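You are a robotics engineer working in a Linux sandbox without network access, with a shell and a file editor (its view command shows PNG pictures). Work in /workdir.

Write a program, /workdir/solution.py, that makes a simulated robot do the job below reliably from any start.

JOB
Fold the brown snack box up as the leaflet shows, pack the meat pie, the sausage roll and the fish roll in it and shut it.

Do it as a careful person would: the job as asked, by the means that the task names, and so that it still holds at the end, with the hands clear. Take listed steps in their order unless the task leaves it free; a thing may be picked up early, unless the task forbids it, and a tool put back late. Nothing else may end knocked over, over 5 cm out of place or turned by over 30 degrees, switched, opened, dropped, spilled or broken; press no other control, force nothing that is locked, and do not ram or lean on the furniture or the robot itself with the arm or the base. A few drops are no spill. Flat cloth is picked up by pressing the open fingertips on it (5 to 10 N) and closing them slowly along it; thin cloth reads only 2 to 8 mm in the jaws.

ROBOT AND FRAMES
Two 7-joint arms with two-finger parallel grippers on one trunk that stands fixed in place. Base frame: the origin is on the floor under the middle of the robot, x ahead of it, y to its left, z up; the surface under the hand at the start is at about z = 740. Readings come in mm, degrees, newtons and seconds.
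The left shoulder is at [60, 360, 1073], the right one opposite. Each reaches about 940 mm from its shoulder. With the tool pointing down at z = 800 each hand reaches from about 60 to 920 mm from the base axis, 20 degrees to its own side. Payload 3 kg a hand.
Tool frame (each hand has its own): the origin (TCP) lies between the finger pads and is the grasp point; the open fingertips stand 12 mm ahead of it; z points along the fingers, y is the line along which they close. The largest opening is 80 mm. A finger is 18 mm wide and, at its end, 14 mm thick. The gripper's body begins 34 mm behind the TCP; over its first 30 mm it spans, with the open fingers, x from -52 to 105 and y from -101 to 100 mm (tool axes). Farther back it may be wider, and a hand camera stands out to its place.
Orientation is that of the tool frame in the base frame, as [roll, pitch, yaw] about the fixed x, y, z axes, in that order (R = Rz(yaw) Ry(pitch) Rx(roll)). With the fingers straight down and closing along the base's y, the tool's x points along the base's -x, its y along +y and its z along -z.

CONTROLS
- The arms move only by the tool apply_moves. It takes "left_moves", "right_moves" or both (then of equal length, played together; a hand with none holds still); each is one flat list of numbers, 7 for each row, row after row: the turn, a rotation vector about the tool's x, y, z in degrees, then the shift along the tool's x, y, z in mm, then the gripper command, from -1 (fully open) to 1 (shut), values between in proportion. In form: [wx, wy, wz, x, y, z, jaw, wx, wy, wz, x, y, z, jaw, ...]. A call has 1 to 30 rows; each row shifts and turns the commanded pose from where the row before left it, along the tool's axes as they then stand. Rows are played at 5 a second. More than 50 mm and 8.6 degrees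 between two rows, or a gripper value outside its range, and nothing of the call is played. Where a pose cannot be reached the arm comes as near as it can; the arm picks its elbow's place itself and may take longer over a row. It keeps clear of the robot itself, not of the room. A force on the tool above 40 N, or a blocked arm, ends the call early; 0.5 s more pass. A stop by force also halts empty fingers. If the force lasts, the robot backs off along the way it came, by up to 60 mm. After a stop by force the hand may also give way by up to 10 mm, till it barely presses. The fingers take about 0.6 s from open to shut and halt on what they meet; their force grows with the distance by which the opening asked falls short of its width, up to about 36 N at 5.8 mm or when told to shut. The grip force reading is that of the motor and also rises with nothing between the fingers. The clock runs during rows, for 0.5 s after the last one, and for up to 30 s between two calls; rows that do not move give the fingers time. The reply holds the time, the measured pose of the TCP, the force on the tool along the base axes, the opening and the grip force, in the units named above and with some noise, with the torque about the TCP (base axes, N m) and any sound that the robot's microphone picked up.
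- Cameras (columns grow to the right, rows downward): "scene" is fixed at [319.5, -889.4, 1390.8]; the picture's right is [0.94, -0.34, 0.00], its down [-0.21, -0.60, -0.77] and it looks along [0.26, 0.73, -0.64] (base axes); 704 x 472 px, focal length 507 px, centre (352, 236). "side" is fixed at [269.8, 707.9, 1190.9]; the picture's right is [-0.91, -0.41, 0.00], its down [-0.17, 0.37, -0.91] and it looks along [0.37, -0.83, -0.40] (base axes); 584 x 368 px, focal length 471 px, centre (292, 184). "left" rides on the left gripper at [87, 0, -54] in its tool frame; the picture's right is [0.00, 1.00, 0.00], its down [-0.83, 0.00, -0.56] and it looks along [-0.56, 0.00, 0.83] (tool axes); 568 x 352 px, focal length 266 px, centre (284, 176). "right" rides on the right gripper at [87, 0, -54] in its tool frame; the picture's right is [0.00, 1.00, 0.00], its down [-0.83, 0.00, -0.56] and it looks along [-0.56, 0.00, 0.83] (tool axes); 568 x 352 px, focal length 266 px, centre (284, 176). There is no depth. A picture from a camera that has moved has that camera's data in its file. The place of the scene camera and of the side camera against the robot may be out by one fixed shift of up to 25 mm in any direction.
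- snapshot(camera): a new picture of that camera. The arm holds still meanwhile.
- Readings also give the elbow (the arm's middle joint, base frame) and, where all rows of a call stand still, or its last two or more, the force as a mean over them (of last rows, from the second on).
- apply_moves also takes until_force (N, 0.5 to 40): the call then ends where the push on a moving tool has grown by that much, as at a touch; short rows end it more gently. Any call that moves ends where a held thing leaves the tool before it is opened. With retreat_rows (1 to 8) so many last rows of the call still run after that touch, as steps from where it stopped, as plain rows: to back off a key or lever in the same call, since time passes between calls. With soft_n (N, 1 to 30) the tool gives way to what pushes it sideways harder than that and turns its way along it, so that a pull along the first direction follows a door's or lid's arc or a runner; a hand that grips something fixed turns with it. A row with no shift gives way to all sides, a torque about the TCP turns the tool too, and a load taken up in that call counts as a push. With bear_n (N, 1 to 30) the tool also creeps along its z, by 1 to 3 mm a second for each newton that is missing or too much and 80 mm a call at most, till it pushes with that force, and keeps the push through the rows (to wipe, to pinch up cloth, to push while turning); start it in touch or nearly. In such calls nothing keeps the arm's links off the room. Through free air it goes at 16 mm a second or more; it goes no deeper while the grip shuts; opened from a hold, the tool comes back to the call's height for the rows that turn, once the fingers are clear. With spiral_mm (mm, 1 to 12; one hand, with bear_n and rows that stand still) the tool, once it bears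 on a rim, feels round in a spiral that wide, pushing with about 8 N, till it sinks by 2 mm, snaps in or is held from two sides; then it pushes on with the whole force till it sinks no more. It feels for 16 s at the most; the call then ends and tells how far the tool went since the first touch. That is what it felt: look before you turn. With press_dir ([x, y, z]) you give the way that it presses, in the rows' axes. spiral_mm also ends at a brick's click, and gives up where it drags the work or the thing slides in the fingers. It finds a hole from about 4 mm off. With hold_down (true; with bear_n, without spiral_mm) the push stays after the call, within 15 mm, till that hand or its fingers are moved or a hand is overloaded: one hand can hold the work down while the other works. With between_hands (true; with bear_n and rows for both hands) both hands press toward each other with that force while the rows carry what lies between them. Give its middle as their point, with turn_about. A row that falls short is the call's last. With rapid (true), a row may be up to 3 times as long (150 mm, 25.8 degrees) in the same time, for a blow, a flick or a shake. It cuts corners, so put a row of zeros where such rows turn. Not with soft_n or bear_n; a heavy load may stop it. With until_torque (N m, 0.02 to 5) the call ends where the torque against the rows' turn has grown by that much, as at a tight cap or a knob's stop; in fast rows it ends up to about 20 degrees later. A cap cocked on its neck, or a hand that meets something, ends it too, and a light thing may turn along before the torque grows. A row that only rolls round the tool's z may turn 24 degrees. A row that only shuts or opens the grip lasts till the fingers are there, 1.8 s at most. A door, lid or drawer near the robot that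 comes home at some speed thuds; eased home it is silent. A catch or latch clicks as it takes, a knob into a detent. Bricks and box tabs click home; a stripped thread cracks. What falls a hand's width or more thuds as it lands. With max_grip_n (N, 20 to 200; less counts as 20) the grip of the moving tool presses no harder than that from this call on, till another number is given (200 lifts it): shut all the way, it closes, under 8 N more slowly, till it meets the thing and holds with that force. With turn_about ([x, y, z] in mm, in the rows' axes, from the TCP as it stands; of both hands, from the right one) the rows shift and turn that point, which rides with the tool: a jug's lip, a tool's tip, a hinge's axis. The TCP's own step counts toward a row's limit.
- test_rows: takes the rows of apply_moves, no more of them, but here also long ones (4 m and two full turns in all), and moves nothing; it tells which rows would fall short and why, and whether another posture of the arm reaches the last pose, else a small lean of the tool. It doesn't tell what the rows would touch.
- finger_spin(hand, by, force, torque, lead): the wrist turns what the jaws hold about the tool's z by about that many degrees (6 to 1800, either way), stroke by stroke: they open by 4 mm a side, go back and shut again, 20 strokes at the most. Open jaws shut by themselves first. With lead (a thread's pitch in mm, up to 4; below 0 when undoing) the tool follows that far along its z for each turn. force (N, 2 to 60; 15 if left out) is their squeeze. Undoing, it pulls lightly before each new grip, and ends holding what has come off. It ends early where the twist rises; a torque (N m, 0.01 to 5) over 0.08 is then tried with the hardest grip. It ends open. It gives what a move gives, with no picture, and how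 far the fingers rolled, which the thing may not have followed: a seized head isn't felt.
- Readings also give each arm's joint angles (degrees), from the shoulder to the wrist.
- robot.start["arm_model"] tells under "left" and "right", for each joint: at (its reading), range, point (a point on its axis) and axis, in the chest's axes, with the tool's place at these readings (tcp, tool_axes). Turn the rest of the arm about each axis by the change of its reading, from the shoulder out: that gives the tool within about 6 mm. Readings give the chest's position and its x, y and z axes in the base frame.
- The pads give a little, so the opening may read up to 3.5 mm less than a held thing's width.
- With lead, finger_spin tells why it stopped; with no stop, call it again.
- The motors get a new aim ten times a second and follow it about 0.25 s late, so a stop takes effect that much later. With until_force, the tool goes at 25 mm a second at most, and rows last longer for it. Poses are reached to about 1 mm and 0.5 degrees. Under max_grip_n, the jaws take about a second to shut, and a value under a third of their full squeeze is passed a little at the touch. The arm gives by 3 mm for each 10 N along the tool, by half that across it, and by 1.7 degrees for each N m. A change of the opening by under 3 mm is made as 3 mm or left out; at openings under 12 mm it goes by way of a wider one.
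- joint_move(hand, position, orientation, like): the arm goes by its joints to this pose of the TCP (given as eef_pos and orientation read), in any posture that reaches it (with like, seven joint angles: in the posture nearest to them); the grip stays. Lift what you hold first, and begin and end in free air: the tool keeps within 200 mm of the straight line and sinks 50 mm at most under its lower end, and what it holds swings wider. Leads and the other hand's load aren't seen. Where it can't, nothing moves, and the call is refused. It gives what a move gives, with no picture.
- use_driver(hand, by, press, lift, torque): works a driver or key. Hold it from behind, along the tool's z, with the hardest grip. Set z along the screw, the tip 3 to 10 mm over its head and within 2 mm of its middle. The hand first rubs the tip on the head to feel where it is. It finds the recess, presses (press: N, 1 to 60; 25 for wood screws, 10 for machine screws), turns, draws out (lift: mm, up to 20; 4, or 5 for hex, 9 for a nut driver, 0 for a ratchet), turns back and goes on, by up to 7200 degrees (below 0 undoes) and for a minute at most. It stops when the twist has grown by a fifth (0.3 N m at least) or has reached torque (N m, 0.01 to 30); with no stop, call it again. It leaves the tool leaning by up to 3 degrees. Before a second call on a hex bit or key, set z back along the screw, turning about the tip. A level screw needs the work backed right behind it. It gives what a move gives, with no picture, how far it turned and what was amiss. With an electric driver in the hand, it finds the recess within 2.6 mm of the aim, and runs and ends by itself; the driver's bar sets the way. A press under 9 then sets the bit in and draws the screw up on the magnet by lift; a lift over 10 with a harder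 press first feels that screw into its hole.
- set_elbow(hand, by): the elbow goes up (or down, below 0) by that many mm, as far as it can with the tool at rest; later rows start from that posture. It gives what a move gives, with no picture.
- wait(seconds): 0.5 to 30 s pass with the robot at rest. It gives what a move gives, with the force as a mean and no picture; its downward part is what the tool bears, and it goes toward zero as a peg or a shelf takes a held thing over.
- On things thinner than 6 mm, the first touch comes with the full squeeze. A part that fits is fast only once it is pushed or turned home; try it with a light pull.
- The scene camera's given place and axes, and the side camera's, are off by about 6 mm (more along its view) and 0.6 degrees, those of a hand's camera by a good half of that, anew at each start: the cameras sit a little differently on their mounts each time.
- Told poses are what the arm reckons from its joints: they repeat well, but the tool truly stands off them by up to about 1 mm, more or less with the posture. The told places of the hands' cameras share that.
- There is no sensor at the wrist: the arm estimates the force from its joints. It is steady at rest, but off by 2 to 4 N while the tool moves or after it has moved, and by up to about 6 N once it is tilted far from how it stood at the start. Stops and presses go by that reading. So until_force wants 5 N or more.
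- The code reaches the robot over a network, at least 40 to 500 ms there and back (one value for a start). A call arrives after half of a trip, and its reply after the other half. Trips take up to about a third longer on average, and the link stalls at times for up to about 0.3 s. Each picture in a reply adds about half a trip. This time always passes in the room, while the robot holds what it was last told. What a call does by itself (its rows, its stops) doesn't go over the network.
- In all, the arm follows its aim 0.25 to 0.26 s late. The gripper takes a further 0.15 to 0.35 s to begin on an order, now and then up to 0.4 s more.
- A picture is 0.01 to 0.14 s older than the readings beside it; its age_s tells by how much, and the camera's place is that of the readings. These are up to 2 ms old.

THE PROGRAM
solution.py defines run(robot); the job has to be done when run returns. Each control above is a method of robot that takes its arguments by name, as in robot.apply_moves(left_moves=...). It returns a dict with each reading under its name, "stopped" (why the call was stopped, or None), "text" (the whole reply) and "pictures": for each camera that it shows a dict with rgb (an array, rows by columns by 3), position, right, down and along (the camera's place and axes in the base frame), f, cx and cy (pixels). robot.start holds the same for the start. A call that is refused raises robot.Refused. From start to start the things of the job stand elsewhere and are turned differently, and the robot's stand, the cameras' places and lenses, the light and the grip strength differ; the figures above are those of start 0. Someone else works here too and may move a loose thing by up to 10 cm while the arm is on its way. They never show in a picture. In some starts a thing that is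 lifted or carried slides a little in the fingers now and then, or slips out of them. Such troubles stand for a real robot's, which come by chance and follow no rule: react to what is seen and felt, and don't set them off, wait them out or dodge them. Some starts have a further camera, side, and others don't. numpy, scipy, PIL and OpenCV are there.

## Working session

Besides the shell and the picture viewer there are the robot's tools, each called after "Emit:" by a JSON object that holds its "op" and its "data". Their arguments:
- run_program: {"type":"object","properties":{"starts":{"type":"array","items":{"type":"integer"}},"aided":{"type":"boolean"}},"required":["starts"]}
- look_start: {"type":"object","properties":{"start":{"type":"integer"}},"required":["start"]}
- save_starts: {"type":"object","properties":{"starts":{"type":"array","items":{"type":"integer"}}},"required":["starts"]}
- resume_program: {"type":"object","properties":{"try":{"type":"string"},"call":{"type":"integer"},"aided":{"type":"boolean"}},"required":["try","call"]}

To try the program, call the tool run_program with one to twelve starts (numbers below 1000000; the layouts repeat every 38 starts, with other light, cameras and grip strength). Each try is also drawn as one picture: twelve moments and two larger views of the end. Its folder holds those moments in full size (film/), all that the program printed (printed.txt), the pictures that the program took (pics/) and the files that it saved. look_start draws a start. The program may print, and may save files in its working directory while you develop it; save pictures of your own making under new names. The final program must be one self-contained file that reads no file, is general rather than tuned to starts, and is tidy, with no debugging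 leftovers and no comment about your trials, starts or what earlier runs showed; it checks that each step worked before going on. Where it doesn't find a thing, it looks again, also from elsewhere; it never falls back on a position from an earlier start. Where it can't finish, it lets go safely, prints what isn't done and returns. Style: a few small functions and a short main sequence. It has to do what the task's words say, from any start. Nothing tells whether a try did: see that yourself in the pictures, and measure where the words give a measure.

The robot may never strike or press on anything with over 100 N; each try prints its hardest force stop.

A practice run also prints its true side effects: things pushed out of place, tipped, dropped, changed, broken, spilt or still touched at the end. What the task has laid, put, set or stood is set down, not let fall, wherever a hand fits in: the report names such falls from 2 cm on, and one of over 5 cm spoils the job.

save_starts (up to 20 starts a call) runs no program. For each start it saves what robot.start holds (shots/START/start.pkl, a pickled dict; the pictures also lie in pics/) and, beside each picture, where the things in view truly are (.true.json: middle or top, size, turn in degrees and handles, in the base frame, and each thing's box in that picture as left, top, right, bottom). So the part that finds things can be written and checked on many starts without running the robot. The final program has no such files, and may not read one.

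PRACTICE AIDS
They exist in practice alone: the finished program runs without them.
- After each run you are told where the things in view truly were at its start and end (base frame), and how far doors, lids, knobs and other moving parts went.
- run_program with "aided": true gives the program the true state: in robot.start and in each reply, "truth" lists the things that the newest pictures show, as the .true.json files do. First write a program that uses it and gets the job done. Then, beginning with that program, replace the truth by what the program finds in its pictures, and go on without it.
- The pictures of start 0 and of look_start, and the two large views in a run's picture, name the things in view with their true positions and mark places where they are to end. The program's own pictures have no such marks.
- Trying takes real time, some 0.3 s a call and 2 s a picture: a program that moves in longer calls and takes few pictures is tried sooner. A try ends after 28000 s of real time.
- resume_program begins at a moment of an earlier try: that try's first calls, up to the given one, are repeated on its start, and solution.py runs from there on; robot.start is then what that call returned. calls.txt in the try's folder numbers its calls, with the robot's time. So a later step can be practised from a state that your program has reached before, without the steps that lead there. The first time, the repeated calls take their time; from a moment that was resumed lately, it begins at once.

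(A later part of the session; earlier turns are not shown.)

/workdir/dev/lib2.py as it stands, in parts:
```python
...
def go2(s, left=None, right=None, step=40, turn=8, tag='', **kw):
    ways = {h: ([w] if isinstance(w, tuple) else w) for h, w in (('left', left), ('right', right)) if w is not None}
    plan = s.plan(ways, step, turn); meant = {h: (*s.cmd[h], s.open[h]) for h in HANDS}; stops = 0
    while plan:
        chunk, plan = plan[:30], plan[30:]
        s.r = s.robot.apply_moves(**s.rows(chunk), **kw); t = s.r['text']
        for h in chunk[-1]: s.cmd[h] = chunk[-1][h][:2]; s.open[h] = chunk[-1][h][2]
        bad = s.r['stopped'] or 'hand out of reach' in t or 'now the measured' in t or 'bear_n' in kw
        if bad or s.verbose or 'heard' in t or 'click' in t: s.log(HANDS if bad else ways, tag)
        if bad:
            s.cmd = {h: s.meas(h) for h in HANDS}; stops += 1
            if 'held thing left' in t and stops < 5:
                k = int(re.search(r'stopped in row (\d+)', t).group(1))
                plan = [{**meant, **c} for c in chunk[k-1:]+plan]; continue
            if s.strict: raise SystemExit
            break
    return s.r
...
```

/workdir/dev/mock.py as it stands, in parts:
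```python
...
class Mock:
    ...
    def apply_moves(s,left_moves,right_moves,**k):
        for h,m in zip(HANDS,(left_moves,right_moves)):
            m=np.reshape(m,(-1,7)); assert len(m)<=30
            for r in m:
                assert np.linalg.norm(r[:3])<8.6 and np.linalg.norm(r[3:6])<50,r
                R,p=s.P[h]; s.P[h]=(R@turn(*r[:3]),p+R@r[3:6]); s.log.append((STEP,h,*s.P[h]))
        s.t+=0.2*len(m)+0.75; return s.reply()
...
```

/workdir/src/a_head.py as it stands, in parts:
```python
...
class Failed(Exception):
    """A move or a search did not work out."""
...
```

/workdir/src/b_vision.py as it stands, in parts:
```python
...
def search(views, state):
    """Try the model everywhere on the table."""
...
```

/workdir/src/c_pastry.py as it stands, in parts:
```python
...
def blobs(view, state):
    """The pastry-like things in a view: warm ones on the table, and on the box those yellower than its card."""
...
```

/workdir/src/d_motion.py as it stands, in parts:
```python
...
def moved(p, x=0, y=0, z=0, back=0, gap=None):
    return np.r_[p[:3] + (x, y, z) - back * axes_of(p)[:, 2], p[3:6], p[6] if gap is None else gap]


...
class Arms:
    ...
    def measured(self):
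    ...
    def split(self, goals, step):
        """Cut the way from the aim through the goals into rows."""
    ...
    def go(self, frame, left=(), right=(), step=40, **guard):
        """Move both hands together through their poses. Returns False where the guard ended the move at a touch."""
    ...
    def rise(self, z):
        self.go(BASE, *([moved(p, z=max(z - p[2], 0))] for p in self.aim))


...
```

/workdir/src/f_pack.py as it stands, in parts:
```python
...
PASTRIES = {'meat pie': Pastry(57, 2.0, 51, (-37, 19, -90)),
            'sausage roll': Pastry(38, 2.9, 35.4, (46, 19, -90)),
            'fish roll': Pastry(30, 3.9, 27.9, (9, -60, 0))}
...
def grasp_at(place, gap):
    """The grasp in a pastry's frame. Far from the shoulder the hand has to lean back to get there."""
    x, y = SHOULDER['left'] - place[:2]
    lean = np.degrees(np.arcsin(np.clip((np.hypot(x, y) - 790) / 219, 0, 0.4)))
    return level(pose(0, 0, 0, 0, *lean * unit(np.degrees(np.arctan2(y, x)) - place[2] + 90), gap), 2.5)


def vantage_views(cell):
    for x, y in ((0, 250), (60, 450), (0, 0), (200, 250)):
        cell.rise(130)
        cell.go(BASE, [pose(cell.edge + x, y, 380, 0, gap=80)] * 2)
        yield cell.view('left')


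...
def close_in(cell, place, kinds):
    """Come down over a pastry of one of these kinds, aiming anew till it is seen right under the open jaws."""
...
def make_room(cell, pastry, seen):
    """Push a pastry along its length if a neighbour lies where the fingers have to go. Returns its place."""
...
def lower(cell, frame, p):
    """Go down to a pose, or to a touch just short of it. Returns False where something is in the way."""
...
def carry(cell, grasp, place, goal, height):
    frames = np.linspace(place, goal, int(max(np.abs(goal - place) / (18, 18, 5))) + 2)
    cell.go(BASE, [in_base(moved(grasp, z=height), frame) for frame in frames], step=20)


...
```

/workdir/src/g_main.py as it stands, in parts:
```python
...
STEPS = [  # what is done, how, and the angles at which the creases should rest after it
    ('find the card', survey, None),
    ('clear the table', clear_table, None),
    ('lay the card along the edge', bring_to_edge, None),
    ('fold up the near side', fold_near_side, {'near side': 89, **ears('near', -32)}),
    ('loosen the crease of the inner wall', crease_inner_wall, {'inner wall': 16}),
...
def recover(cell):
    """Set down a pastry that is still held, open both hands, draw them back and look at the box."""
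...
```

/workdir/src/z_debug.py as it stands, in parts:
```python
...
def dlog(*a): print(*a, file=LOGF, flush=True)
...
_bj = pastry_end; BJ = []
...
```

```bash
cd /workdir; ls dev; for r in 094 095 096 097_start36 098 099; do echo "=== $r"; grep -v -e sight -e 'survey' -e edge -e 'find the' runs/$r*/log.txt | sed -e 's/| R [^|]*|//' -e 's/stopped in//' -e 's/  */ /g' | cut -c1-190 | head -24; done
```

```text
e1.py
e10.py
e11.py
e12.py
e13.py
e14.py
e15.py
e16.py
e17.py
e18.py
e19.py
e2.py
e20.py
e21.py
e22.py
e23.py
e24.py
e25.py
e26.py
e27.py
e28.py
e29.py
e3.py
e30.py
e31.py
e32.py
e4.py
e5.py
e6.py
e7.py
e8.py
e9.py
ed.py
edge.py
edge2.py
edges.txt
handprof.py
kin.py
l002.png
l004.png
l007.png
l009.png
l011.png
l014.png
l016.png
l018.png
l021.png
lay.py
lg.py
lg.sh
lib0.py
lib1.py
lib2.py
m_a.png
m_b.png
m_c.png
mock.py
mont.py
o014.png
o016.png
o018.png
o021.png
off.py
ortho.py
src_bak_102
summ.py
t.png
t1.py
t2.png
tv1.py
tv2.py
wid.py
x1.py
x2.py
x3.py
x4.py
x5.py
=== 094
[28] clear the table
meat pie steps 60.0/0.1 56.1/0.4 52.0/1.9! 49.9/2.5! | 59.8/0.0 56.8/0.5 52.9/1.1! 44.2/10.4! | 53.1/0.3! 48.3/3.3! | 45.5/6.9 43.9/10.1! | 52.9/0.4! 48.3/3.1! | 52.0/1.0 49.7/2.5! | 52.4/1.
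meat pie two 52.0/0.9 50.4/2.0 | 52.2/2.1 49.7/1.8! | 52.4/1.4 49.0/2.6! | 53.4/0.1! 48.3/3.3! | 53.6/0.9 43.9/9.5! | 52.2/0.5 49.0/2.2! | 52.4/1.6 49.0/2.4! | 53.4/0.9 48.3/2.6! | 53.6/0.2 
meat pie direct 43.9/10.1! | 47.8/4.3! | 44.2/10.4! | 43.9/10.4! | 46.7/16.8! | 43.9/10.0! | 43.7/9.8! | 50.1/1.8 | 50.6/0.7! | 43.7/9.9! | 48.5/2.9! | 44.2/10.1!
sausage roll steps 44.9/0.0 41.9/0.0 38.0/0.7 28.8/10.4! | 45.1/0.1 40.9/0.0 38.0/0.2 35.2/0.9 | 38.2/0.0 35.2/0.0 | 38.2/0.1 35.2/0.0 | 38.2/0.1 35.2/0.0 | 38.2/0.0 35.2/0.1 | 38.2/0.2 35.2
sausage roll two 38.2/0.1 35.2/0.0 | 38.2/0.0 35.2/0.0 | 38.2/0.0 35.2/0.1 | 38.2/0.2 35.2/0.0 | 38.2/0.1 35.2/0.1 | 38.2/0.0 35.2/0.0 | 38.2/0.0 35.2/0.1 | 38.2/0.2 35.2/0.0 | 38.2/0.0 35.2
sausage roll direct 35.2/0.0 | 35.2/0.0 | 35.2/0.1 | 35.2/0.1 | 35.2/0.0 | 35.2/0.0 | 35.2/0.1 | 35.2/0.1 | 35.2/0.0 | 35.2/0.0 | 35.2/0.0 | 35.2/0.1
fish roll steps 37.0/0.1 32.9/0.0 30.1/0.3 26.7/0.0 | 36.8/0.1 33.8/0.1 30.6/0.0 26.9/0.3 | 29.9/0.0 27.1/0.4 | 30.1/0.1 27.1/0.6 | 30.1/0.0 27.1/0.1 | 30.1/0.0 27.1/0.2 | 30.1/0.0 27.1/0.1 
fish roll two 30.1/0.0 27.1/0.1 | 30.1/0.0 27.1/0.1 | 30.1/0.1 27.1/0.1 | 30.1/0.1 27.1/0.0 | 30.1/0.0 27.1/0.1 | 30.1/0.1 27.1/0.0 | 30.1/0.0 27.1/0.1 | 30.1/0.2 27.1/0.0 | 30.1/0.0 27.1/0.
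fish roll direct 27.1/0.2 | 27.1/0.1 | 27.1/0.1 | 27.1/0.1 | 27.1/0.0 | 27.1/0.0 | 27.1/0.1 | 27.1/0.0 | 27.1/0.0 | 27.1/0.1 | 27.1/0.3 | 27.1/0.0
=== 095
[28] clear the table
dict_keys(['stopped', 'text', 'every row is in reach', 'truth', 'pictures']) every row is in reach
['clock: 43.5', 'left_eef_pos: [511.1, 127.1, 753.9]'] [' row 1 (left hand): the held thing left the tool; the commanded pose is now the measured one']
=== 096
[28] clear the table
meat pie 56 2.2s 57.3/0.1 57.3/0.1 57.3/0.1 | 1.8s 55.9/0.1 55.9/0.6 55.9/0.6 | 1.8s 55.9/0.0 56.1/0.1 56.1/0.3
meat pie 54 1.2s 46.9/7.4! 54.3/2.2 54.5/0.1 | 1.1s 46.9/6.8! 54.5/0.7 54.5/0.6 | 1.1s 47.1/7.5! 54.5/7.9 54.3/0.0
meat pie 53 1.2s 46.2/8.3! 52.9/1.1 52.9/1.9 | 1.4s 46.5/9.3! 52.9/0.9 53.1/0.6 | 1.3s 46.2/8.5! 53.1/0.8 53.1/0.4
meat pie 52 1.2s 45.5/9.4! 52.4/2.3 52.4/0.6 | 1.3s 49.5/3.6! 51.5/2.1 51.5/1.7 | 1.3s 45.8/8.9! 52.2/1.7 52.2/1.8
meat pie 51 1.2s 49.0/0.8! 49.5/2.8 49.5/3.0 | 1.2s 44.9/10.1! 51.5/1.8 52.0/2.4 | 1.4s 49.2/2.9! 52.0/7.5 51.3/1.5
meat pie 50 1.4s 44.2/10.8! 50.1/1.7 50.1/1.2 | 1.1s 48.1/1.1! 48.8/2.9 48.8/2.2 | 1.3s 43.9/10.3! 49.9/2.4 43.2/8.9
meat pie 49 1.4s 43.5/10.8! 49.5/2.3 49.5/1.9 | 1.4s 46.7/4.0! 48.5/4.5 49.0/2.2 | 1.2s 43.0/10.8! 49.0/2.5 49.5/1.1
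sausage roll 37 1.4s 35.4/1.5 35.4/1.8 35.4/1.2 | 1.4s 35.4/0.9 35.4/1.6 35.4/1.1 | 1.4s 35.4/1.4 35.4/1.6 35.4/1.9
sausage roll 36 1.4s 35.2/2.3 35.2/1.4 35.2/1.4 | 1.6s 35.2/1.7 35.2/1.2 35.2/1.3 | 1.2s 35.2/2.3 35.0/1.0 35.0/1.6
sausage roll 35 1.1s 33.6/2.7! 33.6/2.3 33.6/2.4 | 1.6s 35.2/1.1! 35.2/1.5 35.2/1.3 | 1.4s 28.8/10.4! 34.7/0.3 34.7/0.3
sausage roll 34 1.2s 34.0/0.9 34.0/0.3 34.0/1.2 | 1.0s 32.7/1.9 32.4/1.3 32.4/1.8 | 1.2s 32.7/1.7 32.4/1.7 32.4/1.4
sausage roll 33 1.4s 32.2/2.0 32.2/1.5 32.2/1.5 | 1.3s 32.2/1.2! 32.2/1.5 32.2/1.7 | 1.4s 32.2/1.1 32.2/1.2 32.2/1.7
sausage roll 32 1.3s 26.5/11.3! 32.0/0.0 32.0/0.4 | 1.2s 32.2/1.9 32.2/0.7 32.2/1.1 | 1.0s 30.6/2.3 33.1/0.1 33.1/0.1
fish roll 29 1.2s 27.6/1.5 27.6/1.7 27.6/1.7 | 1.0s 28.8/1.3 28.8/0.7 28.8/1.2 | 1.2s 29.0/0.5 29.0/0.9 29.0/0.6
fish roll 28 1.4s 26.9/2.2 26.9/2.2 26.9/1.8 | 1.4s 27.1/1.7 27.1/2.5 27.1/2.0 | 1.4s 26.9/1.8 26.9/2.1 26.9/2.6
fish roll 27 1.5s 26.9/2.0! 26.9/2.9 26.9/2.0 | 1.1s 21.4/12.5! 26.7/0.0 26.9/0.2 | 1.0s 26.9/0.0 26.9/0.0 26.9/0.1
fish roll 26 2.0s 25.5/0.0 25.8/0.5 25.8/0.5 | 1.2s 26.0/0.5 26.0/0.9 26.0/0.9 | 1.0s 26.2/0.5 26.2/0.9 26.2/0.8
fish roll 25 1.0s 23.9/2.0 23.9/1.8 23.9/2.4 | 1.9s 24.6/0.1 24.6/0.9 24.6/0.7 | 1.2s 25.1/1.0 25.1/1.2 25.1/0.4
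fish roll 24 1.2s 23.0/2.7 23.0/2.0 23.0/2.0 | 1.4s 23.0/2.4 23.0/1.8 23.0/1.9 | 1.2s 23.0/1.9 23.0/2.4 23.0/2.0
fish roll 0 1.6s 10.8/27.8 10.8/28.1 10.8/27.6
fish roll 27 1.2s 26.9/0.1 26.9/0.0 26.9/0.1 | 1.0s 26.9/0.1 26.9/0.1 26.9/0.0 | 1.1s 26.9/0.1 26.9/0.0 26.9/0.0
fish roll 25 1.2s 24.8/0.0 24.8/0.1 24.8/0.1 | 1.2s 24.8/0.1 24.8/0.2 24.8/0.2 | 1.2s 24.8/0.1 24.8/0.2 24.8/0.1
fish roll 23 1.2s 22.8/0.2 22.8/0.1 22.8/0.0 | 1.2s 22.8/0.0 22.8/0.1 22.8/0.1 | 1.2s 22.8/0.0 22.8/0.0 22.8/0.1
=== 097_start36
[28] clear the table
 [58.1] L -228,241,2,-26,0,0,56 e -1,1,7 F -1,0,1 56.4/0 q 14,11,-16,-5 row 1 (left hand): the force on the tool passed its limit at 40 N (the readings are from after the stop); the commande
 FAILED row 1 (left hand): the force on the tool passed its limit at 40 N (the readings are from after the stop); the commanded pose is now the measured one
 [65] look [ 659.6 -169.6 -16.7] err [-0.3 -1.5 -0.1] n=384 q3 27 28
 [84.7] L -228,241,2,-27,0,0,56 e 0,1,8 F -2,0,3 56.1/0 q 9,15,-23,0 row 1 (left hand): the force on the tool passed its limit at 40 N (the readings are from after the stop); the commanded p
 FAILED row 1 (left hand): the force on the tool passed its limit at 40 N (the readings are from after the stop); the commanded pose is now the measured one
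 [90] look [ 659.7 -169.9 -16.8] err [-0.2 -1.9 -0.1] n=384 q3 34 28
meat pie 56 57.0/0.0 57.0/0.0 z=13 | 57.0/0.0 57.0/0.1 z=13
meat pie 55 53.6/1.2 53.6/1.3 z=28 | 54.7/0.8 54.7/0.1 z=24
 [136.3] L -221,237,2,-25,0,0,54 e 0,0,-2 F 1,0,2 53.1/1 q 5,19,-31,7 row 2 (left hand): the held thing left the tool; the commanded pose is now the measured one
 [144.8] L -221,237,2,-25,0,0,54 e 0,1,0 F 0,-2,1 53.4/2 q 5,19,-30,7 row 2 (left hand): the held thing left the tool; the commanded pose is now the measured one
meat pie 54 52.9/1.2 52.9/0.6 z=31 | 53.4/0.9 53.4/1.2 z=29
 [153.2] L -221,237,2,-25,0,0,53 e 0,-1,0 F -2,0,0 51.3/3 q 5,19,-30,7 row 2 (left hand): the held thing left the tool; the commanded pose is now the measured one
 [160.0] L -221,237,2,-25,0,0,53 e 1,-1,9 F -1,-1,-1 52.9/0 q 4,20,-29,6 row 1 (left hand): the force on the tool passed its limit at 40 N (the readings are from after the stop); the command
 FAILED row 1 (left hand): the force on the tool passed its limit at 40 N (the readings are from after the stop); the commanded pose is now the measured one
 [166] look [ 659.5 -170. -16.7] err [-0.4 -1.9 -0.1] n=381 q3 26 27
=== 098
[28] clear the table
direct 1.4s 45.1/11.2! 50.6/0.0 | 1.2s 44.6/9.5! 51.1/3.1 | 1.1s 44.9/10.1! 51.5/2.1 | 1.2s 45.1/9.4! 51.3/1.7 | 1.2s 49.5/2.3! 49.2/2.9
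from80 1.1s 44.9/9.7! 60.7/0.2 | 1.2s 44.9/9.8! 51.1/7.1 | 1.4s 44.9/9.9! 51.3/4.1 | 1.2s 44.9/10.2! 51.3/1.7 | 1.2s 44.9/9.3! 50.8/0.8
from62 1.1s 44.9/9.8! 50.6/5.2 | 1.3s 44.6/9.0! 50.8/2.4 | 1.3s 44.9/9.8! 51.3/7.7 | 1.2s 49.5/2.8! 49.2/2.5 | 1.2s 44.9/9.3! 50.8/0.5
wiggle 1.2s 44.6/9.5! 51.5/2.3 | 1.2s 44.6/8.6! 50.6/2.2 | 1.1s 44.6/9.4! 50.6/2.7 | 1.1s 44.6/9.4! 51.5/4.9 | 1.3s 44.9/9.3! 51.3/2.0
ramp3 1.4s 49.0/3.3! 51.8/6.6 | 3.2s 45.3/11.1 51.5/1.6 | 3.3s 47.4/15.6! 51.3/1.7 | 1.7s 48.5/3.6! 52.0/1.2 | 1.7s 48.5/3.5! 51.5/7.9
ramp1 5.0s 50.6/0.1 51.3/1.3 | 3.0s 50.1/1.8! 50.1/2.1 | 2.9s 50.1/1.0! 50.6/1.9 | 9.2s 51.3/1.1 51.3/1.2 | 3.3s 50.6/1.7! 50.6/2.2
max20 1.6s 44.6/10.3! 50.8/0.3 | 1.7s 44.4/9.7! 50.6/1.9 | 1.8s 44.4/9.0! 51.3/1.2 | 1.6s 44.6/9.2! 50.8/1.3 | 1.5s 44.9/9.4! 50.4/1.2
max20w 1.6s 44.9/9.7! 50.6/2.6 | 1.6s 49.2/2.9! 52.2/7.8 | 1.5s 49.2/2.6! 51.5/5.4 | 1.6s 44.4/8.9! 50.6/0.7 | 1.7s 44.6/10.1! 50.6/0.4
=== 099
[28] clear the table
sausage roll 1.2s 32.4/1.3! 33.1/2.9 | 1.2s 32.0/5.1 31.7/4.7 | 1.1s 31.5/5.7! 33.6/5.0 | 1.4s 31.7/1.2 34.7/0.1 | 1.9s 33.1/0.1 33.4/1.2 | 1.2s 33.6/0.7 33.6/0.7
fish roll 1.2s 26.5/3.1 26.5/2.4 | 1.3s 21.2/12.0! 26.0/0.5 | 5.6s 26.5/0.7 26.5/0.2 | 1.0s 26.5/0.2 26.5/0.5 | 1.0s 26.5/0.0 26.5/0.1 | 1.2s 26.5/0.1 26.5/0.0
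```

```bash
cd /workdir; cat > dev/x6.py <<'EOF'
def tz(cell, kind):
    e = pastry_end0(cell); t = TRUTH.get(kind); return e, (t['centre'][2]-740 if t else -1)
def pastry_end0(cell):
    TRUTH.clear(); return _bj(cell)
def rd(cell):
    r = cell.reading; return f"{r['left_opening']}/{r['left_finger_force']}"
def exp(cell):
    for kind, gap in (('sausage roll', 35), ('fish roll', 27), ('meat pie', 52.5)):
        try:
            for view in vantage_views(cell):
                seen = blobs(view, cell.box)
                if len(seen) >= 3: break
            for pastry in sorted(seen, key=partial(unlikeness, kind=kind)):
                found, place = close_in(cell, make_room(cell, pastry, seen), [kind])
                if found: break
            else: raise Failed('not found '+kind)
            w = PASTRIES[kind].width
            if not lower(cell, place, grasp_at(place, w+18)): raise Failed('blocked')
            g = grasp_at(place, gap)
            for rnd in range(4):
                o = []
                cell.go(place, [moved(g, gap=w+1.5)]); o.append('c '+rd(cell))
                cell.go(place, [moved(g, gap=w+8)]); cell.go(place, [moved(g, z=z, gap=w+8) for z in (10, 30)]); cell.go(place, [moved(g, z=30)]); o.append('air '+rd(cell)); f0 = cell.reading['left_force'][2]
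                for zs in ((24, 22, 20, 18), (16, 14, 12), (10, 8, 6), (4, 2, 1, 0)):
                    cell.go(place, [moved(g, z=z) for z in zs]); o.append(f"F{cell.reading['left_force'][2]-f0:.0f} e{cell.measured()[0,2]-cell.aim[0,2]:.1f} "+rd(cell))
                e0, z0 = tz(cell, kind)
                cell.go(place, [moved(g, z=z) for z in (3, 8, 13, 18, 18, 18)]); e1, z1 = tz(cell, kind); o.append(f"up {rd(cell)} d{e1-e0:.0f} z{z0:.0f},{z1-18:.0f}")
                goal = place+(-90, -60, 25)
                carry(cell, g, place, goal, 33); carry(cell, g, goal, place, 33); e2, z2 = tz(cell, kind); o.append(f"carried {rd(cell)} d{e2-e0:.0f} z{z2-33:.0f}")
                cell.go(place, [moved(g, z=z) for z in (20, 13, 8, 5, 3, 2, 1)]+[moved(g, z=1, gap=w+10)]*3+[moved(g, gap=w+10)])
                dlog('W', kind[:4], ' | '.join(o))
        except Failed as e:
            dlog('  FAILED', e); recover(cell)
    raise SystemExit
STEPS[1] = ('clear the table', exp, None)
EOF
python mk.py extra=dev/x6.py
```

```text
1262 lines
```

Emit:
{"op": "run_program", "data": {"starts": [36,0], "aided": true}}

```text
start 36: the program ran to its end; ended at 292 s after 221 calls; force stops 1, the hardest at 40 N; side effects: sn pie broken; sn sausage broken; sn fish broken; picture: runs/105_start36/film.png
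truly, at the start (base frame, mm): brown snack box middle [660.0, -168.0, 741.0], turned 163.0 degrees; meat pie middle [511.0, 125.0, 753.0], turned 138.0 degrees; brown snack box inside top [660.0, -170.0, 743.0], turned 163.0 degrees; sausage roll middle [654.0, 133.0, 753.0], turned 121.0 degrees; fish roll middle [752.0, 389.0, 752.0], turned 4.0 degrees; brown snack box back wall middle [625.0, -286.0, 741.0], turned to -0.0 degrees (shut 90.0, open 0.0); brown snack box right back ear middle [512.0, -252.0, 741.0], turned to 0.0 degrees (shut 90.0, open 0.0); brown snack box right side middle [547.0, -134.0, 741.0], turned to 0.0 degrees (shut 90.0, open 0.0); brown snack box left back ear middle [738.0, -319.0, 741.0], turned to 0.0 degrees (shut 90.0, open 0.0); brown snack box lid middle [591.0, -399.0, 741.0], turned to 0.0 degrees (shut 90.0, open 0.0); brown snack box left side middle [773.0, -202.0, 741.0], turned to 0.0 degrees (shut 90.0, open 0.0); brown snack box right lid wing middle [486.0, -372.0, 741.0], turned to 0.0 degrees (shut 90.0, open 0.0); brown snack box left lid wing middle [693.0, -433.0, 741.0], turned to 0.0 degrees (shut 90.0, open 0.0); brown snack box front wall middle [695.0, -50.0, 741.0], turned to -0.0 degrees (shut 90.0, open 0.0); brown snack box right front ear middle [582.0, -17.0, 741.0], turned to -0.0 degrees (shut 90.0, open 0.0); brown snack box wall top middle [704.0, -21.0, 741.0], turned to -0.0 degrees (shut 90.0, open 0.0)
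truly, at the end (base frame, mm): brown snack box middle [660.0, -168.0, 741.0], turned 163.0 degrees; meat pie middle [514.0, 123.0, 752.0], turned 139.0 degrees; brown snack box inside top [660.0, -170.0, 743.0], turned 163.0 degrees; sausage roll middle [638.0, 121.0, 747.0], turned 122.0 degrees; fish roll middle [756.0, 389.0, 747.0], turned 2.0 degrees; brown snack box right front ear middle [582.0, -17.0, 741.0], turned to -0.0 degrees (shut 90.0, open 0.0); brown snack box inner wall middle [712.0, 7.0, 741.0], turned to -0.0 degrees (shut 90.0, open 0.0); brown snack box wall top middle [704.0, -21.0, 741.0], turned to -0.0 degrees (shut 90.0, open 0.0); brown snack box front wall middle [695.0, -50.0, 741.0], turned to -0.0 degrees (shut 90.0, open 0.0); brown snack box right side middle [547.0, -134.0, 741.0], turned to 0.0 degrees (shut 90.0, open 0.0); brown snack box lid middle [591.0, -399.0, 741.0], turned to 0.0 degrees (shut 90.0, open 0.0); brown snack box lid flap middle [558.0, -508.0, 741.0], turned to 0.0 degrees (shut 90.0, open 0.0); brown snack box left lid wing middle [693.0, -433.0, 741.0], turned to 0.0 degrees (shut 90.0, open 0.0); brown snack box right lid wing middle [486.0, -372.0, 741.0], turned to 0.0 degrees (shut 90.0, open 0.0); brown snack box back wall middle [625.0, -286.0, 741.0], turned to -0.0 degrees (shut 90.0, open 0.0); brown snack box left back ear middle [738.0, -319.0, 741.0], turned to 0.0 degrees (shut 90.0, open 0.0)
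truly, parts that move: brown snack box back wall turns from 90 (shut) to 0 (open) degrees: -0 at the start, -0 to -0 on the way, -0 at the end; brown snack box right back ear turns from 90 (shut) to 0 (open) degrees: 0 at the start, 0 to 0 on the way, 0 at the end; brown snack box right side turns from 90 (shut) to 0 (open) degrees: 0 at the start, 0 to 0 on the way, 0 at the end; brown snack box left back ear turns from 90 (shut) to 0 (open) degrees: 0 at the start, 0 to 0 on the way, 0 at the end; brown snack box lid turns from 90 (shut) to 0 (open) degrees: 0 at the start, 0 to 0 on the way, 0 at the end; brown snack box left side turns from 90 (shut) to 0 (open) degrees: 0 at the start, 0 to 0 on the way, 0 at the end; brown snack box right lid wing turns from 90 (shut) to 0 (open) degrees: 0 at the start, 0 to 0 on the way, 0 at the end; brown snack box left lid wing turns from 90 (shut) to 0 (open) degrees: 0 at the start, 0 to 0 on the way, 0 at the end

start 0: the program ran to its end; ended at 306 s after 229 calls; force stops 0; side effects: sn pie broken; sn sausage broken; sn fish broken; picture: runs/105_start0/film.png
truly, at the start (base frame, mm): brown snack box middle [600.0, -181.0, 741.0], turned 175.0 degrees; meat pie middle [554.0, 151.0, 753.0], turned 83.0 degrees; brown snack box inside top [600.0, -183.0, 743.0], turned 175.0 degrees; sausage roll middle [784.0, 65.0, 753.0], turned 99.0 degrees; fish roll middle [585.0, 277.0, 752.0], turned -7.0 degrees; brown snack box back wall middle [591.0, -304.0, 741.0], turned to -0.0 degrees (shut 90.0, open 0.0); brown snack box right back ear middle [473.0, -294.0, 741.0], turned to 0.0 degrees (shut 90.0, open 0.0); brown snack box lid middle [581.0, -421.0, 741.0], turned to 0.0 degrees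 (shut 90.0, open 0.0); brown snack box right lid wing middle [473.0, -416.0, 741.0], turned to 0.0 degrees (shut 90.0, open 0.0); brown snack box right side middle [483.0, -171.0, 741.0], turned to 0.0 degrees (shut 90.0, open 0.0); brown snack box left back ear middle [708.0, -312.0, 741.0], turned to 0.0 degrees (shut 90.0, open 0.0); brown snack box left lid wing middle [689.0, -433.0, 741.0], turned to 0.0 degrees (shut 90.0, open 0.0); brown snack box left side middle [718.0, -190.0, 741.0], turned to 0.0 degrees (shut 90.0, open 0.0); brown snack box lid flap middle [572.0, -534.0, 741.0], turned to 0.0 degrees (shut 90.0, open 0.0); brown snack box front wall middle [610.0, -58.0, 741.0], turned to -0.0 degrees (shut 90.0, open 0.0); brown snack box right front ear middle [493.0, -49.0, 741.0], turned to -0.0 degrees (shut 90.0, open 0.0)
truly, at the end (base frame, mm): brown snack box middle [600.0, -181.0, 741.0], turned 175.0 degrees; meat pie middle [555.0, 150.0, 751.0], turned 83.0 degrees; brown snack box inside top [600.0, -183.0, 743.0], turned 175.0 degrees; sausage roll middle [766.0, 61.0, 748.0], turned 101.0 degrees; fish roll middle [588.0, 278.0, 747.0], turned -7.0 degrees; brown snack box inner wall middle [615.0, 1.0, 741.0], turned to -0.0 degrees (shut 90.0, open 0.0); brown snack box wall top middle [613.0, -28.0, 741.0], turned to -0.0 degrees (shut 90.0, open 0.0); brown snack box right front ear middle [493.0, -49.0, 741.0], turned to -0.0 degrees (shut 90.0, open 0.0); brown snack box front wall middle [610.0, -58.0, 741.0], turned to -0.0 degrees (shut 90.0, open 0.0); brown snack box lid middle [581.0, -421.0, 741.0], turned to 0.0 degrees (shut 90.0, open 0.0); brown snack box right lid wing middle [473.0, -416.0, 741.0], turned to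 0.0 degrees (shut 90.0, open 0.0); brown snack box lid flap middle [572.0, -534.0, 741.0], turned to 0.0 degrees (shut 90.0, open 0.0); brown snack box left lid wing middle [689.0, -433.0, 741.0], turned to 0.0 degrees (shut 90.0, open 0.0); brown snack box back wall middle [591.0, -304.0, 741.0], turned to -0.0 degrees (shut 90.0, open 0.0); brown snack box left front ear middle [728.0, -68.0, 741.0], turned to -0.0 degrees (shut 90.0, open 0.0); brown snack box right back ear middle [473.0, -294.0, 741.0], turned to 0.0 degrees (shut 90.0, open 0.0)
truly, parts that move: brown snack box back wall turns from 90 (shut) to 0 (open) degrees: -0 at the start, -0 to -0 on the way, -0 at the end; brown snack box right back ear turns from 90 (shut) to 0 (open) degrees: 0 at the start, 0 to 0 on the way, 0 at the end; brown snack box lid turns from 90 (shut) to 0 (open) degrees: 0 at the start, 0 to 0 on the way, 0 at the end; brown snack box right lid wing turns from 90 (shut) to 0 (open) degrees: 0 at the start, 0 to 0 on the way, 0 at the end; brown snack box right side turns from 90 (shut) to 0 (open) degrees: 0 at the start, 0 to 0 on the way, 0 at the end; brown snack box left back ear turns from 90 (shut) to 0 (open) degrees: 0 at the start, 0 to 0 on the way, 0 at the end; brown snack box left lid wing turns from 90 (shut) to 0 (open) degrees: 0 at the start, 0 to 0 on the way, 0 at the end; brown snack box left side turns from 90 (shut) to 0 (open) degrees: 0 at the start, 0 to 0 on the way, 0 at the end
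```

```bash
cd /workdir; for r in runs/105_*; do echo "=== $r"; grep -v -e sight -e 'survey' -e edge -e 'find the' $r/log.txt | sed -e 's/| R [^|]*|//' -e 's/stopped in//' -e 's/  */ /g' | cut -c1-200; done
```

```text
=== runs/105_start0
[26] clear the table
 [50.1] L 165,259,8,-76,0,0,35 e 0,0,8 F -4,2,15 35.0/0 q 15,13,-14,-53 
 [51.6] L 165,259,2,-76,0,0,35 e 1,0,10 F -4,3,19 35.0/0 q 16,13,-14,-53 
W saus c 39.9/0.0 | air 35.0/0.2 | F4 e1.1 35.0/0.5 | F11 e4.0 35.0/0.1 | F16 e7.6 35.0/0.1 | F21 e10.1 35.0/0.5 | up 35.0/0.0 d8 z6,-10 | carried 35.0/0.1 d22 z-25
 [70.8] L 165,259,2,-76,0,0,35 e 1,0,10 F -2,3,18 35.3/2 q 15,13,-14,-54 
 [80.6] L 165,259,2,-76,0,0,48 e 2,0,9 F 0,0,15 48.5/0 q 16,13,-14,-54 
W saus c 39.9/0.1 | air 35.0/0.0 | F3 e-0.8 35.0/0.0 | F4 e0.1 35.0/0.1 | F10 e4.5 35.3/1.3 | F19 e9.5 35.3/1.9 | up 35.0/0.1 d8 z6,-10 | carried 35.0/0.0 d24 z-25
 [81.8] L 165,259,2,-76,0,0,40 e 1,-1,10 F -3,0,16 39.6/1 q 16,13,-14,-54 
 [83.9] L 165,259,2,-76,0,0,46 e 1,-1,12 F 0,-1,2 46.2/0 q 15,13,-14,-54 
 [91.6] L 165,259,2,-76,0,0,35 e 0,0,10 F -2,3,17 36.0/2 q 15,13,-14,-54 
 [101.4] L 165,259,2,-76,0,0,48 e 1,0,10 F 2,3,15 47.5/0 q 16,13,-14,-54 
W saus c 39.6/1.2 | air 35.3/0.1 | F1 e-0.9 35.3/0.1 | F3 e1.1 35.6/0.1 | F8 e4.5 35.6/0.8 | F18 e9.6 36.0/1.9 | up 35.3/0.1 d8 z6,-10 | carried 35.3/0.0 d26 z-25
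 [102.4] L 165,259,2,-76,0,0,40 e 1,-1,10 F 2,1,16 39.6/0 q 16,13,-14,-54 
 [104.8] L 165,259,2,-76,0,0,46 e 1,0,12 F 4,0,2 45.5/0 q 16,13,-14,-54 
 [112.3] L 165,259,2,-76,0,0,35 e 0,0,10 F -2,4,19 35.0/1 q 16,13,-14,-54 
 [122.0] L 165,259,2,-76,0,0,48 e 2,0,9 F 1,3,14 47.9/0 q 16,13,-14,-54 
W saus c 39.6/0.0 | air 34.6/0.1 | F1 e-1.1 34.6/0.0 | F4 e0.6 34.6/0.2 | F9 e4.5 34.6/0.1 | F19 e9.6 35.0/1.0 | up 34.6/0.0 d6 z6,-10 | carried 34.6/0.0 d16 z-25
 [135.7] L -49,457,2,-3,0,0,48 e -2,-1,-2 F 1,2,2 47.9/0 q 3,5,-7,7 row 2 (left hand): the force on the tool changed by as much as was asked; the commanded pose now lies on the row's line, as far alon
 [146.6] L -49,457,2,-3,0,0,27 e 1,0,9 F -2,1,20 27.1/1 q 3,5,-7,6 
W fish c 32.0/0.0 | air 27.1/0.1 | F8 e1.7 27.1/0.1 | F11 e4.0 27.1/0.3 | F18 e6.2 27.1/0.3 | F22 e8.7 27.1/1.1 | up 27.1/0.0 d6 z5,-11 | carried 27.1/0.1 d18 z-26
 [165.9] L -49,457,2,-3,0,0,27 e 1,0,9 F -4,0,18 27.1/0 q 4,4,-7,6 
W fish c 32.0/0.2 | air 27.1/0.0 | F2 e0.2 27.1/0.1 | F1 e0.2 27.1/0.0 | F8 e3.5 27.1/1.0 | F19 e8.5 27.1/0.2 | up 27.1/0.1 d8 z5,-11 | carried 27.1/0.0 d21 z-26
 [185.6] L -49,457,2,-3,0,0,27 e 1,0,8 F -3,1,16 27.1/1 q 4,4,-7,6 
W fish c 31.0/0.1 | air 27.1/0.1 | F-0 e0.0 27.1/0.0 | F-2 e0.2 27.1/0.1 | F6 e3.2 27.1/0.9 | F16 e8.4 27.1/0.6 | up 27.1/0.0 d9 z5,-11 | carried 27.1/0.1 d22 z-26
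 [205.1] L -49,457,2,-3,0,0,27 e 1,0,8 F -3,0,17 27.1/0 q 4,4,-6,6 
W fish c 31.0/0.0 | air 27.1/0.1 | F-1 e-0.3 27.1/0.2 | F-1 e-0.2 27.1/0.2 | F6 e3.1 27.1/0.4 | F16 e8.3 27.1/0.0 | up 27.1/0.0 d8 z5,-11 | carried 27.1/0.0 d21 z-26
W meat c 58.1/0.0 | air 52.1/0.1 | F0 e-0.3 52.1/0.1 | F0 e-0.2 52.1/0.0 | F5 e2.5 52.1/0.2 | F13 e6.2 52.1/0.0 | up 52.1/0.2 d12 z9,-7 | carried 52.1/0.1 d28 z-22
W meat c 58.1/0.0 | air 52.1/0.0 | F2 e-0.2 52.1/0.1 | F-1 e0.0 52.1/0.1 | F2 e1.1 52.1/0.0 | F13 e4.9 52.1/0.1 | up 52.1/0.0 d14 z8,-7 | carried 52.1/0.0 d29 z-22
W meat c 58.1/0.0 | air 52.1/0.0 | F-1 e-0.3 52.1/0.0 | F1 e-0.1 52.1/0.1 | F3 e0.7 52.1/0.0 | F11 e4.9 52.1/0.0 | up 52.1/0.0 d12 z8,-7 | carried 52.1/0.0 d30 z-22
W meat c 58.4/0.1 | air 52.1/0.0 | F2 e0.0 52.1/0.0 | F3 e-0.3 52.1/0.0 | F3 e0.5 52.5/0.1 | F13 e4.8 52.5/0.3 | up 52.1/0.0 d13 z8,-7 | carried 52.1/0.1 d29 z-22
=== runs/105_start36
[28] clear the table
 [52.8] L -91,287,2,-43,0,0,35 e 1,-1,8 F -4,3,18 35.2/0 q 10,12,-14,-29 
W saus c 40.0/0.0 | air 35.0/0.2 | F6 e1.3 35.2/0.3 | F10 e3.2 35.2/0.7 | F14 e5.6 35.2/0.4 | F19 e7.8 35.2/0.3 | up 35.0/0.2 d11 z5,-11 | carried 35.0/0.0 d23 z-26
 [66.1] L -91,287,2,-43,0,0,46 e 1,-2,9 F -1,0,2 45.8/0 q 9,12,-14,-30 
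 [73.5] L -91,287,2,-43,0,0,35 e 1,0,8 F -6,4,18 35.2/1 q 9,12,-14,-29 
W saus c 40.2/0.7 | air 34.7/0.2 | F1 e-1.0 34.7/0.0 | F2 e-1.1 34.7/0.0 | F11 e2.1 35.2/0.4 | F20 e7.8 35.2/0.9 | up 34.7/0.0 d10 z5,-11 | carried 34.7/0.0 d26 z-26
 [86.5] L -91,287,2,-43,0,0,46 e 3,-1,10 F -3,1,2 46.0/0 q 9,12,-14,-30 
 [93.7] L -91,287,2,-43,0,0,35 e 1,0,8 F -6,3,18 35.6/2 q 9,12,-14,-30 
 [103.2] L -91,287,2,-43,0,0,48 e 3,-1,8 F -1,3,16 48.1/0 q 9,12,-14,-29 
W saus c 39.8/0.1 | air 35.0/0.1 | F1 e-1.4 35.0/0.1 | F2 e-0.8 35.0/0.2 | F9 e2.3 35.2/0.9 | F20 e7.5 35.6/2.0 | up 35.0/0.1 d9 z5,-11 | carried 35.0/0.1 d20 z-26
 [104.2] L -91,287,2,-43,0,0,40 e 2,-2,8 F -2,1,15 39.1/0 q 9,12,-14,-30 
 [106.7] L -91,287,2,-43,0,0,46 e 3,-1,10 F -1,-1,-1 46.0/0 q 9,13,-14,-30 
 [113.9] L -91,287,2,-43,0,0,35 e 1,-1,8 F -7,3,18 35.6/2 q 9,12,-14,-30 
 [123.6] L -91,287,2,-43,0,0,48 e 3,0,8 F -2,3,16 47.1/0 q 9,12,-14,-30 
W saus c 39.1/0.0 | air 35.2/0.0 | F1 e-0.7 35.2/0.0 | F2 e-0.8 35.2/0.0 | F8 e2.5 35.2/0.6 | F19 e7.6 35.6/2.1 | up 35.2/0.0 d8 z5,-11 | carried 35.2/0.1 d19 z-26
 [146.3] L -71,562,2,20,0,0,27 e 0,0,9 F -7,0,20 26.9/1 q -5,4,-4,4 
W fish c 31.5/0.3 | air 26.7/0.0 | F5 e0.1 26.7/0.3 | F11 e3.7 26.9/0.1 | F15 e5.8 26.9/0.7 | F19 e8.9 26.9/1.3 | up 26.7/0.0 d8 z5,-11 | carried 26.7/0.0 d22 z-26
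 [165.6] L -71,562,2,20,0,0,27 e 0,0,8 F -8,2,19 27.1/1 q -5,3,-4,4 
W fish c 32.0/0.5 | air 26.9/0.0 | F2 e-1.9 26.9/0.1 | F4 e-0.9 26.9/0.6 | F12 e2.8 27.1/1.0 | F21 e8.3 27.1/1.2 | up 26.9/0.1 d10 z5,-11 | carried 26.9/0.0 d25 z-26
 [185.0] L -71,562,2,20,0,0,27 e 0,0,8 F -5,1,19 27.1/0 q -6,4,-5,4 
 [193.9] L -71,562,2,20,0,0,40 e -1,0,-2 F 0,-1,-1 40.5/0 q -6,4,-5,4 row 9 (left hand): the force on the tool passed its limit at 40 N (the readings are from after the stop); the commanded pose is no
 FAILED row 9 (left hand): the force on the tool passed its limit at 40 N (the readings are from after the stop); the commanded pose is now the measured one
 [202] look [ 659.5 -170. -16.7] err [-0.4 -1.9 -0.1] n=376 q3 31 25
W meat c 58.0/0.1 | air 52.0/0.0 | F3 e-0.4 52.0/0.0 | F2 e-1.2 52.0/0.0 | F6 e1.9 52.0/0.0 | F16 e5.3 52.0/0.0 | up 52.0/0.0 d10 z9,-6 | carried 52.0/0.1 d26 z-21
W meat c 58.9/0.1 | air 52.9/0.2 | F3 e-0.5 52.9/0.1 | F1 e-0.4 52.9/0.1 | F5 e1.0 52.9/0.0 | F16 e5.1 52.7/0.1 | up 52.9/0.0 d9 z8,-6 | carried 52.9/0.1 d27 z-21
W meat c 58.9/0.1 | air 52.9/0.1 | F2 e-0.5 52.9/0.1 | F2 e-1.0 52.9/0.1 | F6 e1.1 52.7/0.0 | F14 e4.8 52.7/0.0 | up 52.9/0.1 d10 z8,-6 | carried 52.9/0.0 d28 z-21
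W meat c 58.7/0.1 | air 52.7/0.0 | F0 e-0.5 52.7/0.0 | F1 e-0.7 52.7/0.0 | F6 e0.8 52.7/0.0 | F16 e5.0 52.4/0.0 | up 52.7/0.0 d11 z8,-6 | carried 52.7/0.0 d27 z-21
```

```bash
cd /workdir; cat > dev/grips.py <<'EOF'
import glob,re,sys
for d in sorted(sum((glob.glob(f'/workdir/runs/{p}*') for p in sys.argv[1:]),[])):
    o=[];fl='';step='';n=0;card=[]
    for l in open(d+'/log.txt'):
        if l[0]=='[': step=l
        pk='pack' in step or 'clear' in step
        if 'held thing' in l:
            m=re.search(r'(\S+)/(\d+) q',l)
            if pk: fl+=f"!({m[1]}/{m[2]})"
            else: card.append(m[0][:-2])
        if l.startswith('    hold') and pk:
            m=re.match(r'\s+hold (meat pie|sausage roll|fish roll) (\S+) (\S+)',l)
            if m:
                if n%3==0: o.append(f"{m[1][0]}{m[2]}/{m[3]}{fl}"); fl=''
                n+=1
            else:
                t=l.split(); o.append(f"{t[1]}>{t[2]}/{t[3]}{fl}"+('X' if abs(float(t[5]))>6 else '')); fl=''
    print(d.split('/')[-1].replace('start',''),*o,fl,'| card',len(card))
EOF
python dev/grips.py 091 092 093 104; grep -h move runs/102*/log.txt | cut -c1-100 | head -12; head -c 600 runs/104_start0/calls.txt
```

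```text
091_27 m50.3/2.7 s35.3/1.4 f27.6/1.6  | card 0
091_28 m50.8/2.7 s35.9/3.6 m50.6/2.4 s35.3/1.5 f27.5/1.8!(35.1/2)  | card 1
091_31 s35.6/1.0 f28.1/2.3  | card 0
091_34 f27.4/2.3  | card 1
091_35 m50.6/2.0 s35.0/1.6!(35.0/2) f27.6/2.5 m50.8/2.4 s35.0/2.1!(35.0/2) f27.5/2.2  | card 1
091_6 f27.4/1.9 m50.3/2.4 s35.5/2.1 m50.2/2.2 s35.3/1.2 f27.4/2.0  | card 0
092_1 s35.7/1.3 f27.3/2.1!(26.5/0) m50.8/3.2 m51.0/2.7 s35.5/1.7 f27.7/1.4  | card 0
092_2 f27.4/1.4 m50.8/2.7 m50.8/2.2 s35.3/1.9 f27.4/1.4!(35.3/2)  | card 1
092_23 m48.6/3.6!(48.9/4)  | card 0
092_31 s35.6/1.3 f27.8/3.1 m51.0/2.2!(27.3/2) s35.4/1.8 f27.6/1.8!(35.4/1)  | card 1
092_32 s35.3/1.4  | card 0
092_34 f27.4/1.4 m50.2/1.9 s35.3/1.4 s35.3/1.2!(35.0/0) f27.4/1.9  | card 1
093_23 m49.4/2.1!(50.4/0) m49.4/1.7!(43.9/10) s35.4/0.0!(28.6/10) s35.4/0.5  | card 1
093_3 m51.2/2.4 s35.3/1.3 f27.1/2.0 m51.2/2.5 s35.3/1.2 s35.3/1.8 s35.6/1.3 f27.7/1.5  | card 1
093_32 s35.3/1.1 m50.4/3.3 s35.3/1.1 f27.4/1.5  | card 1
093_36 s34.3/1.6!(34.3/2) m48.8/4.0!(49.0/4) m50.4/1.7!(44.4/10) s35.4/0.1  | card 1
093_4 m50.8/2.3 s35.4/2.0 f27.8/1.9!(35.4/2)  | card 0
093_7 m50.8/2.3 m50.8/2.4 s35.0/1.5!(35.0/1) f27.6/1.8  | card 1
104_0 51.0>51.2/1.0!(48.8/4) 35.4>34.6/1.5 51.0>51.2/0.8!(51.2/1)X 49.7>50.2/0.5!(43.2/11)X 48.4>48.5/1.6!(48.5/1)X 47.1>47.2/0.9!(40.6/11) 35.4>35.3/1.6!(35.6/2) 27.9>28.1/1.1  | card 0
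104_10 51.0>51.7/2.0 35.4>35.9/1.0!(33.5/3)X 34.1>34.3/1.8 27.9>28.7/1.5  | card 1
104_11 51.0>51.5/1.3!(50.4/25) 51.0>50.9/1.8!(50.9/1) 35.4>35.5/1.4!(35.3/1) 27.9>27.6/1.5!(27.7/2)  | card 0
104_23 51.0>50.2/1.3!(48.9/4) 51.0>51.0/1.4!(44.5/8) 35.4>35.4/1.5!(35.4/1) 27.9>27.0/2.5  | card 1
104_36 35.4>35.4/1.1!(35.4/1) 51.0>50.1/3.0!(49.5/4) 51.0>51.3/1.8!(45.1/10) 35.4>35.4/0.9!(35.6/2) 27.9>26.7/2.8  | card 1
104_5 27.9>28.1/0.0X 26.6>27.0/0.6X 25.3>25.5/2.1 35.4>34.6/1.8 51.0>51.7/1.8 35.4>35.7/0.0X 34.1>34.6/1.2 34.1>34.6/1.2 25.3>25.5/2.1!(25.5/2)  | card 1
104_8 35.4>35.6/0.9 27.9>28.7/1.5 51.0>51.8/1.9 51.0>51.8/2.1 35.4>36.0/1.7!(30.4/10) 27.9>28.7/1.9  | card 0
104_9 51.0>51.3/1.7 35.4>35.4/1.3!(35.4/1) 27.9>28.5/2.2  | card 1
move 0 0 2.0s:26.9 2.4s:26.9 2.2s:26.9
move 0 1 2.0s:26.9 2.2s:26.9 2.2s:26.9
move 0 1.4 2.2s:26.9 2.0s:28.1 2.0s:26.9
move 0 2 2.0s:29.9 2.2s:29.9 2.2s:29.9
move 0 2.8 2.2s:29.9 2.4s:29.9 2.2s:29.9
move 1 0 1.8s:26.9 1.8s:26.9 1.8s:26.9
move 1 1 1.8s:28.1 1.8s:28.1 1.8s:28.1
move 1 1.4 1.8s:28.1 1.8s:28.1 1.8s:28.1
move 1 2 1.8s:29.0 1.8s:29.0 1.7s:29.0
move 1 2.8 1.8s:29.9 1.8s:29.9 1.8s:29.9
move 3 0 1.8s:26.9 1.8s:26.9 1.8s:26.9
move 3 1 1.9s:28.1 1.8s:28.1 1.8s:28.1
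1 1.3 s apply_moves
2 3.1 s apply_moves
3 4.0 s joint_move
4 4.8 s joint_move
5 4.9 s snapshot
6 5.1 s snapshot
7 7.1 s apply_moves
8 10.5 s apply_moves
9 11.8 s joint_move
10 12.0 s snapshot
11 12.2 s snapshot
12 13.1 s apply_moves
13 18.5 s apply_moves
14 20.1 s joint_move
15 20.2 s snapshot
16 20.4 s snapshot
17 21.3 s apply_moves
18 24.6 s apply_moves
19 25.8 s joint_move
20 25.9 s snapshot
21 26.1 s snapshot
22 28.9 s apply_moves
23 32.1 s apply_moves
24 32.2 s snapshot
25 35.7 s apply_moves
26 35.8 s snapshot
27 37.3 s apply_moves
28 39.0 s apply_moves
29 39.1 s snapshot
30 41.7 s apply_
```

```bash
cd /workdir; cat > dev/x7.py <<'EOF'
def gap_px(rgb):
    g = rgb.astype(np.float32); grey = (g.min(2)/(g.max(2)+1) > 0.8) & (g.mean(2) > 95)
    band = grey[300:318].astype(float); xs = np.arange(568)
    L, Rr = band[:, :284], band[:, 284:]
    return (Rr.sum(0) @ xs[284:])/max(Rr.sum(), 1)-(L.sum(0) @ xs[:284])/max(L.sum(), 1)
def exp(cell):
    R = cell.robot
    def go(qs, m=0):
        r = R.apply_moves(left_moves=[v for k, q in enumerate(qs) for v in (0, 0, 0, m*(-1)**k, 0, 0, 1-q/40)]); cell.reading = r
        return f"@{r['clock']:.1f} {r['left_opening']}/{r['left_finger_force']}"+('!'+r['stopped'][:7] if r['stopped'] else '')
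    for kind, gaps in (('meat pie', (53, 52, 51, 50)), ('sausage roll', (35.4, 35, 35, 34))):
        for view in vantage_views(cell):
            seen = blobs(view, cell.box)
            if len(seen) >= 3: break
        for pastry in sorted(seen, key=partial(unlikeness, kind=kind)):
            found, place = close_in(cell, make_room(cell, pastry, seen), [kind])
            if found: break
        w = PASTRIES[kind].width
        lower(cell, place, grasp_at(place, w+18))
        cal = []
        for q in (w+3, w+18):
            go([q]); cal.append((gap_px(R.snapshot(camera='left')['pictures']['left']['rgb']), cell.reading['left_opening']))
        k = (cal[1][1]-cal[0][1])/(cal[1][0]-cal[0][0])
        for n, gap in enumerate(gaps):
            a = go([80]); b = go([gap], 0.3*(-1)**n); o = []
            for _ in range(12):
                r = R.snapshot(camera='left'); o.append(f"{cal[0][1]+k*(gap_px(r['pictures']['left']['rgb'])-cal[0][0]):.1f}")
            r = R.wait(seconds=0.5)
            dlog('T', kind[:4], gap, a, b, '|', *o, f"| @{r['clock']:.1f} {r['left_opening']}/{r['left_finger_force']}", [l for l in r['text'].split('\n') if 'held' in l])
        go([w+18]); cell.aim = cell.measured(); cell.aim[0, 6] = w+18; cell.rise(130)
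    raise SystemExit
STEPS[1] = ('clear the table', exp, None)
EOF
python mk.py extra=dev/x7.py; cat dev/x2.py | head -40
```

```text
1259 lines
def roll_inner_wall(cell):
    def jaws(y, z, lean, gap):
        return FRONT.at(y, z, lean, -gap / 2, gap)
    holder = pose(0, -135, 0, 90, rx=20)
    keys = [((142, 39, 20, 80), 0), ((96, 42, 25, 80), 12), ((97, 42, 42, 80), 5), ((97, 42, 42, 48), 8),
            ((97, 39, 12, 40), 2), ((97, 32, 0, 36), 1), ((97, 13, 0, 36), 5), ((97, 13, 0, 26), 3)]
    cell.move([jaws(150, 130, 15, 80), jaws(150, 60, 20, 80), jaws(*keys[0][0])], hover(holder))
    cell.move(right=press(holder, -1))
    cell.clicks = 0
    cell.move([jaws(*key) for (a, _), (b, n) in zip(keys, keys[1:]) for key in np.linspace(a, b, n + 1)[1:]], step=8); probe(cell, 'rolled', ('scene',))
    def sq(lean, w): return moved(jaws(98, 14, lean, w), gap=0)
    cell.move([sq(0, 22)] * 6); probe(cell, 'shut', ('scene',)); dlog(cell.reading['left_finger_force'])
    for k in range(3):
        cell.move([sq(0, cell.reading['left_opening'])] * 12); probe(cell, 'hold', ('scene',))
    for k in range(3):
        for lean in (6, 12, 0):
            cell.move([sq(lean, cell.reading['left_opening'])] * 4); probe(cell, f'lean {lean}', ('scene',))
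        if cell.reading['left_opening'] < 12: break
    cell.move([jaws(99, 14, 0, 14)] * 5); probe(cell, 'open', ('scene',))
    raise SystemExit
STEPS[10] = (STEPS[10][0], roll_inner_wall, STEPS[10][2])
```

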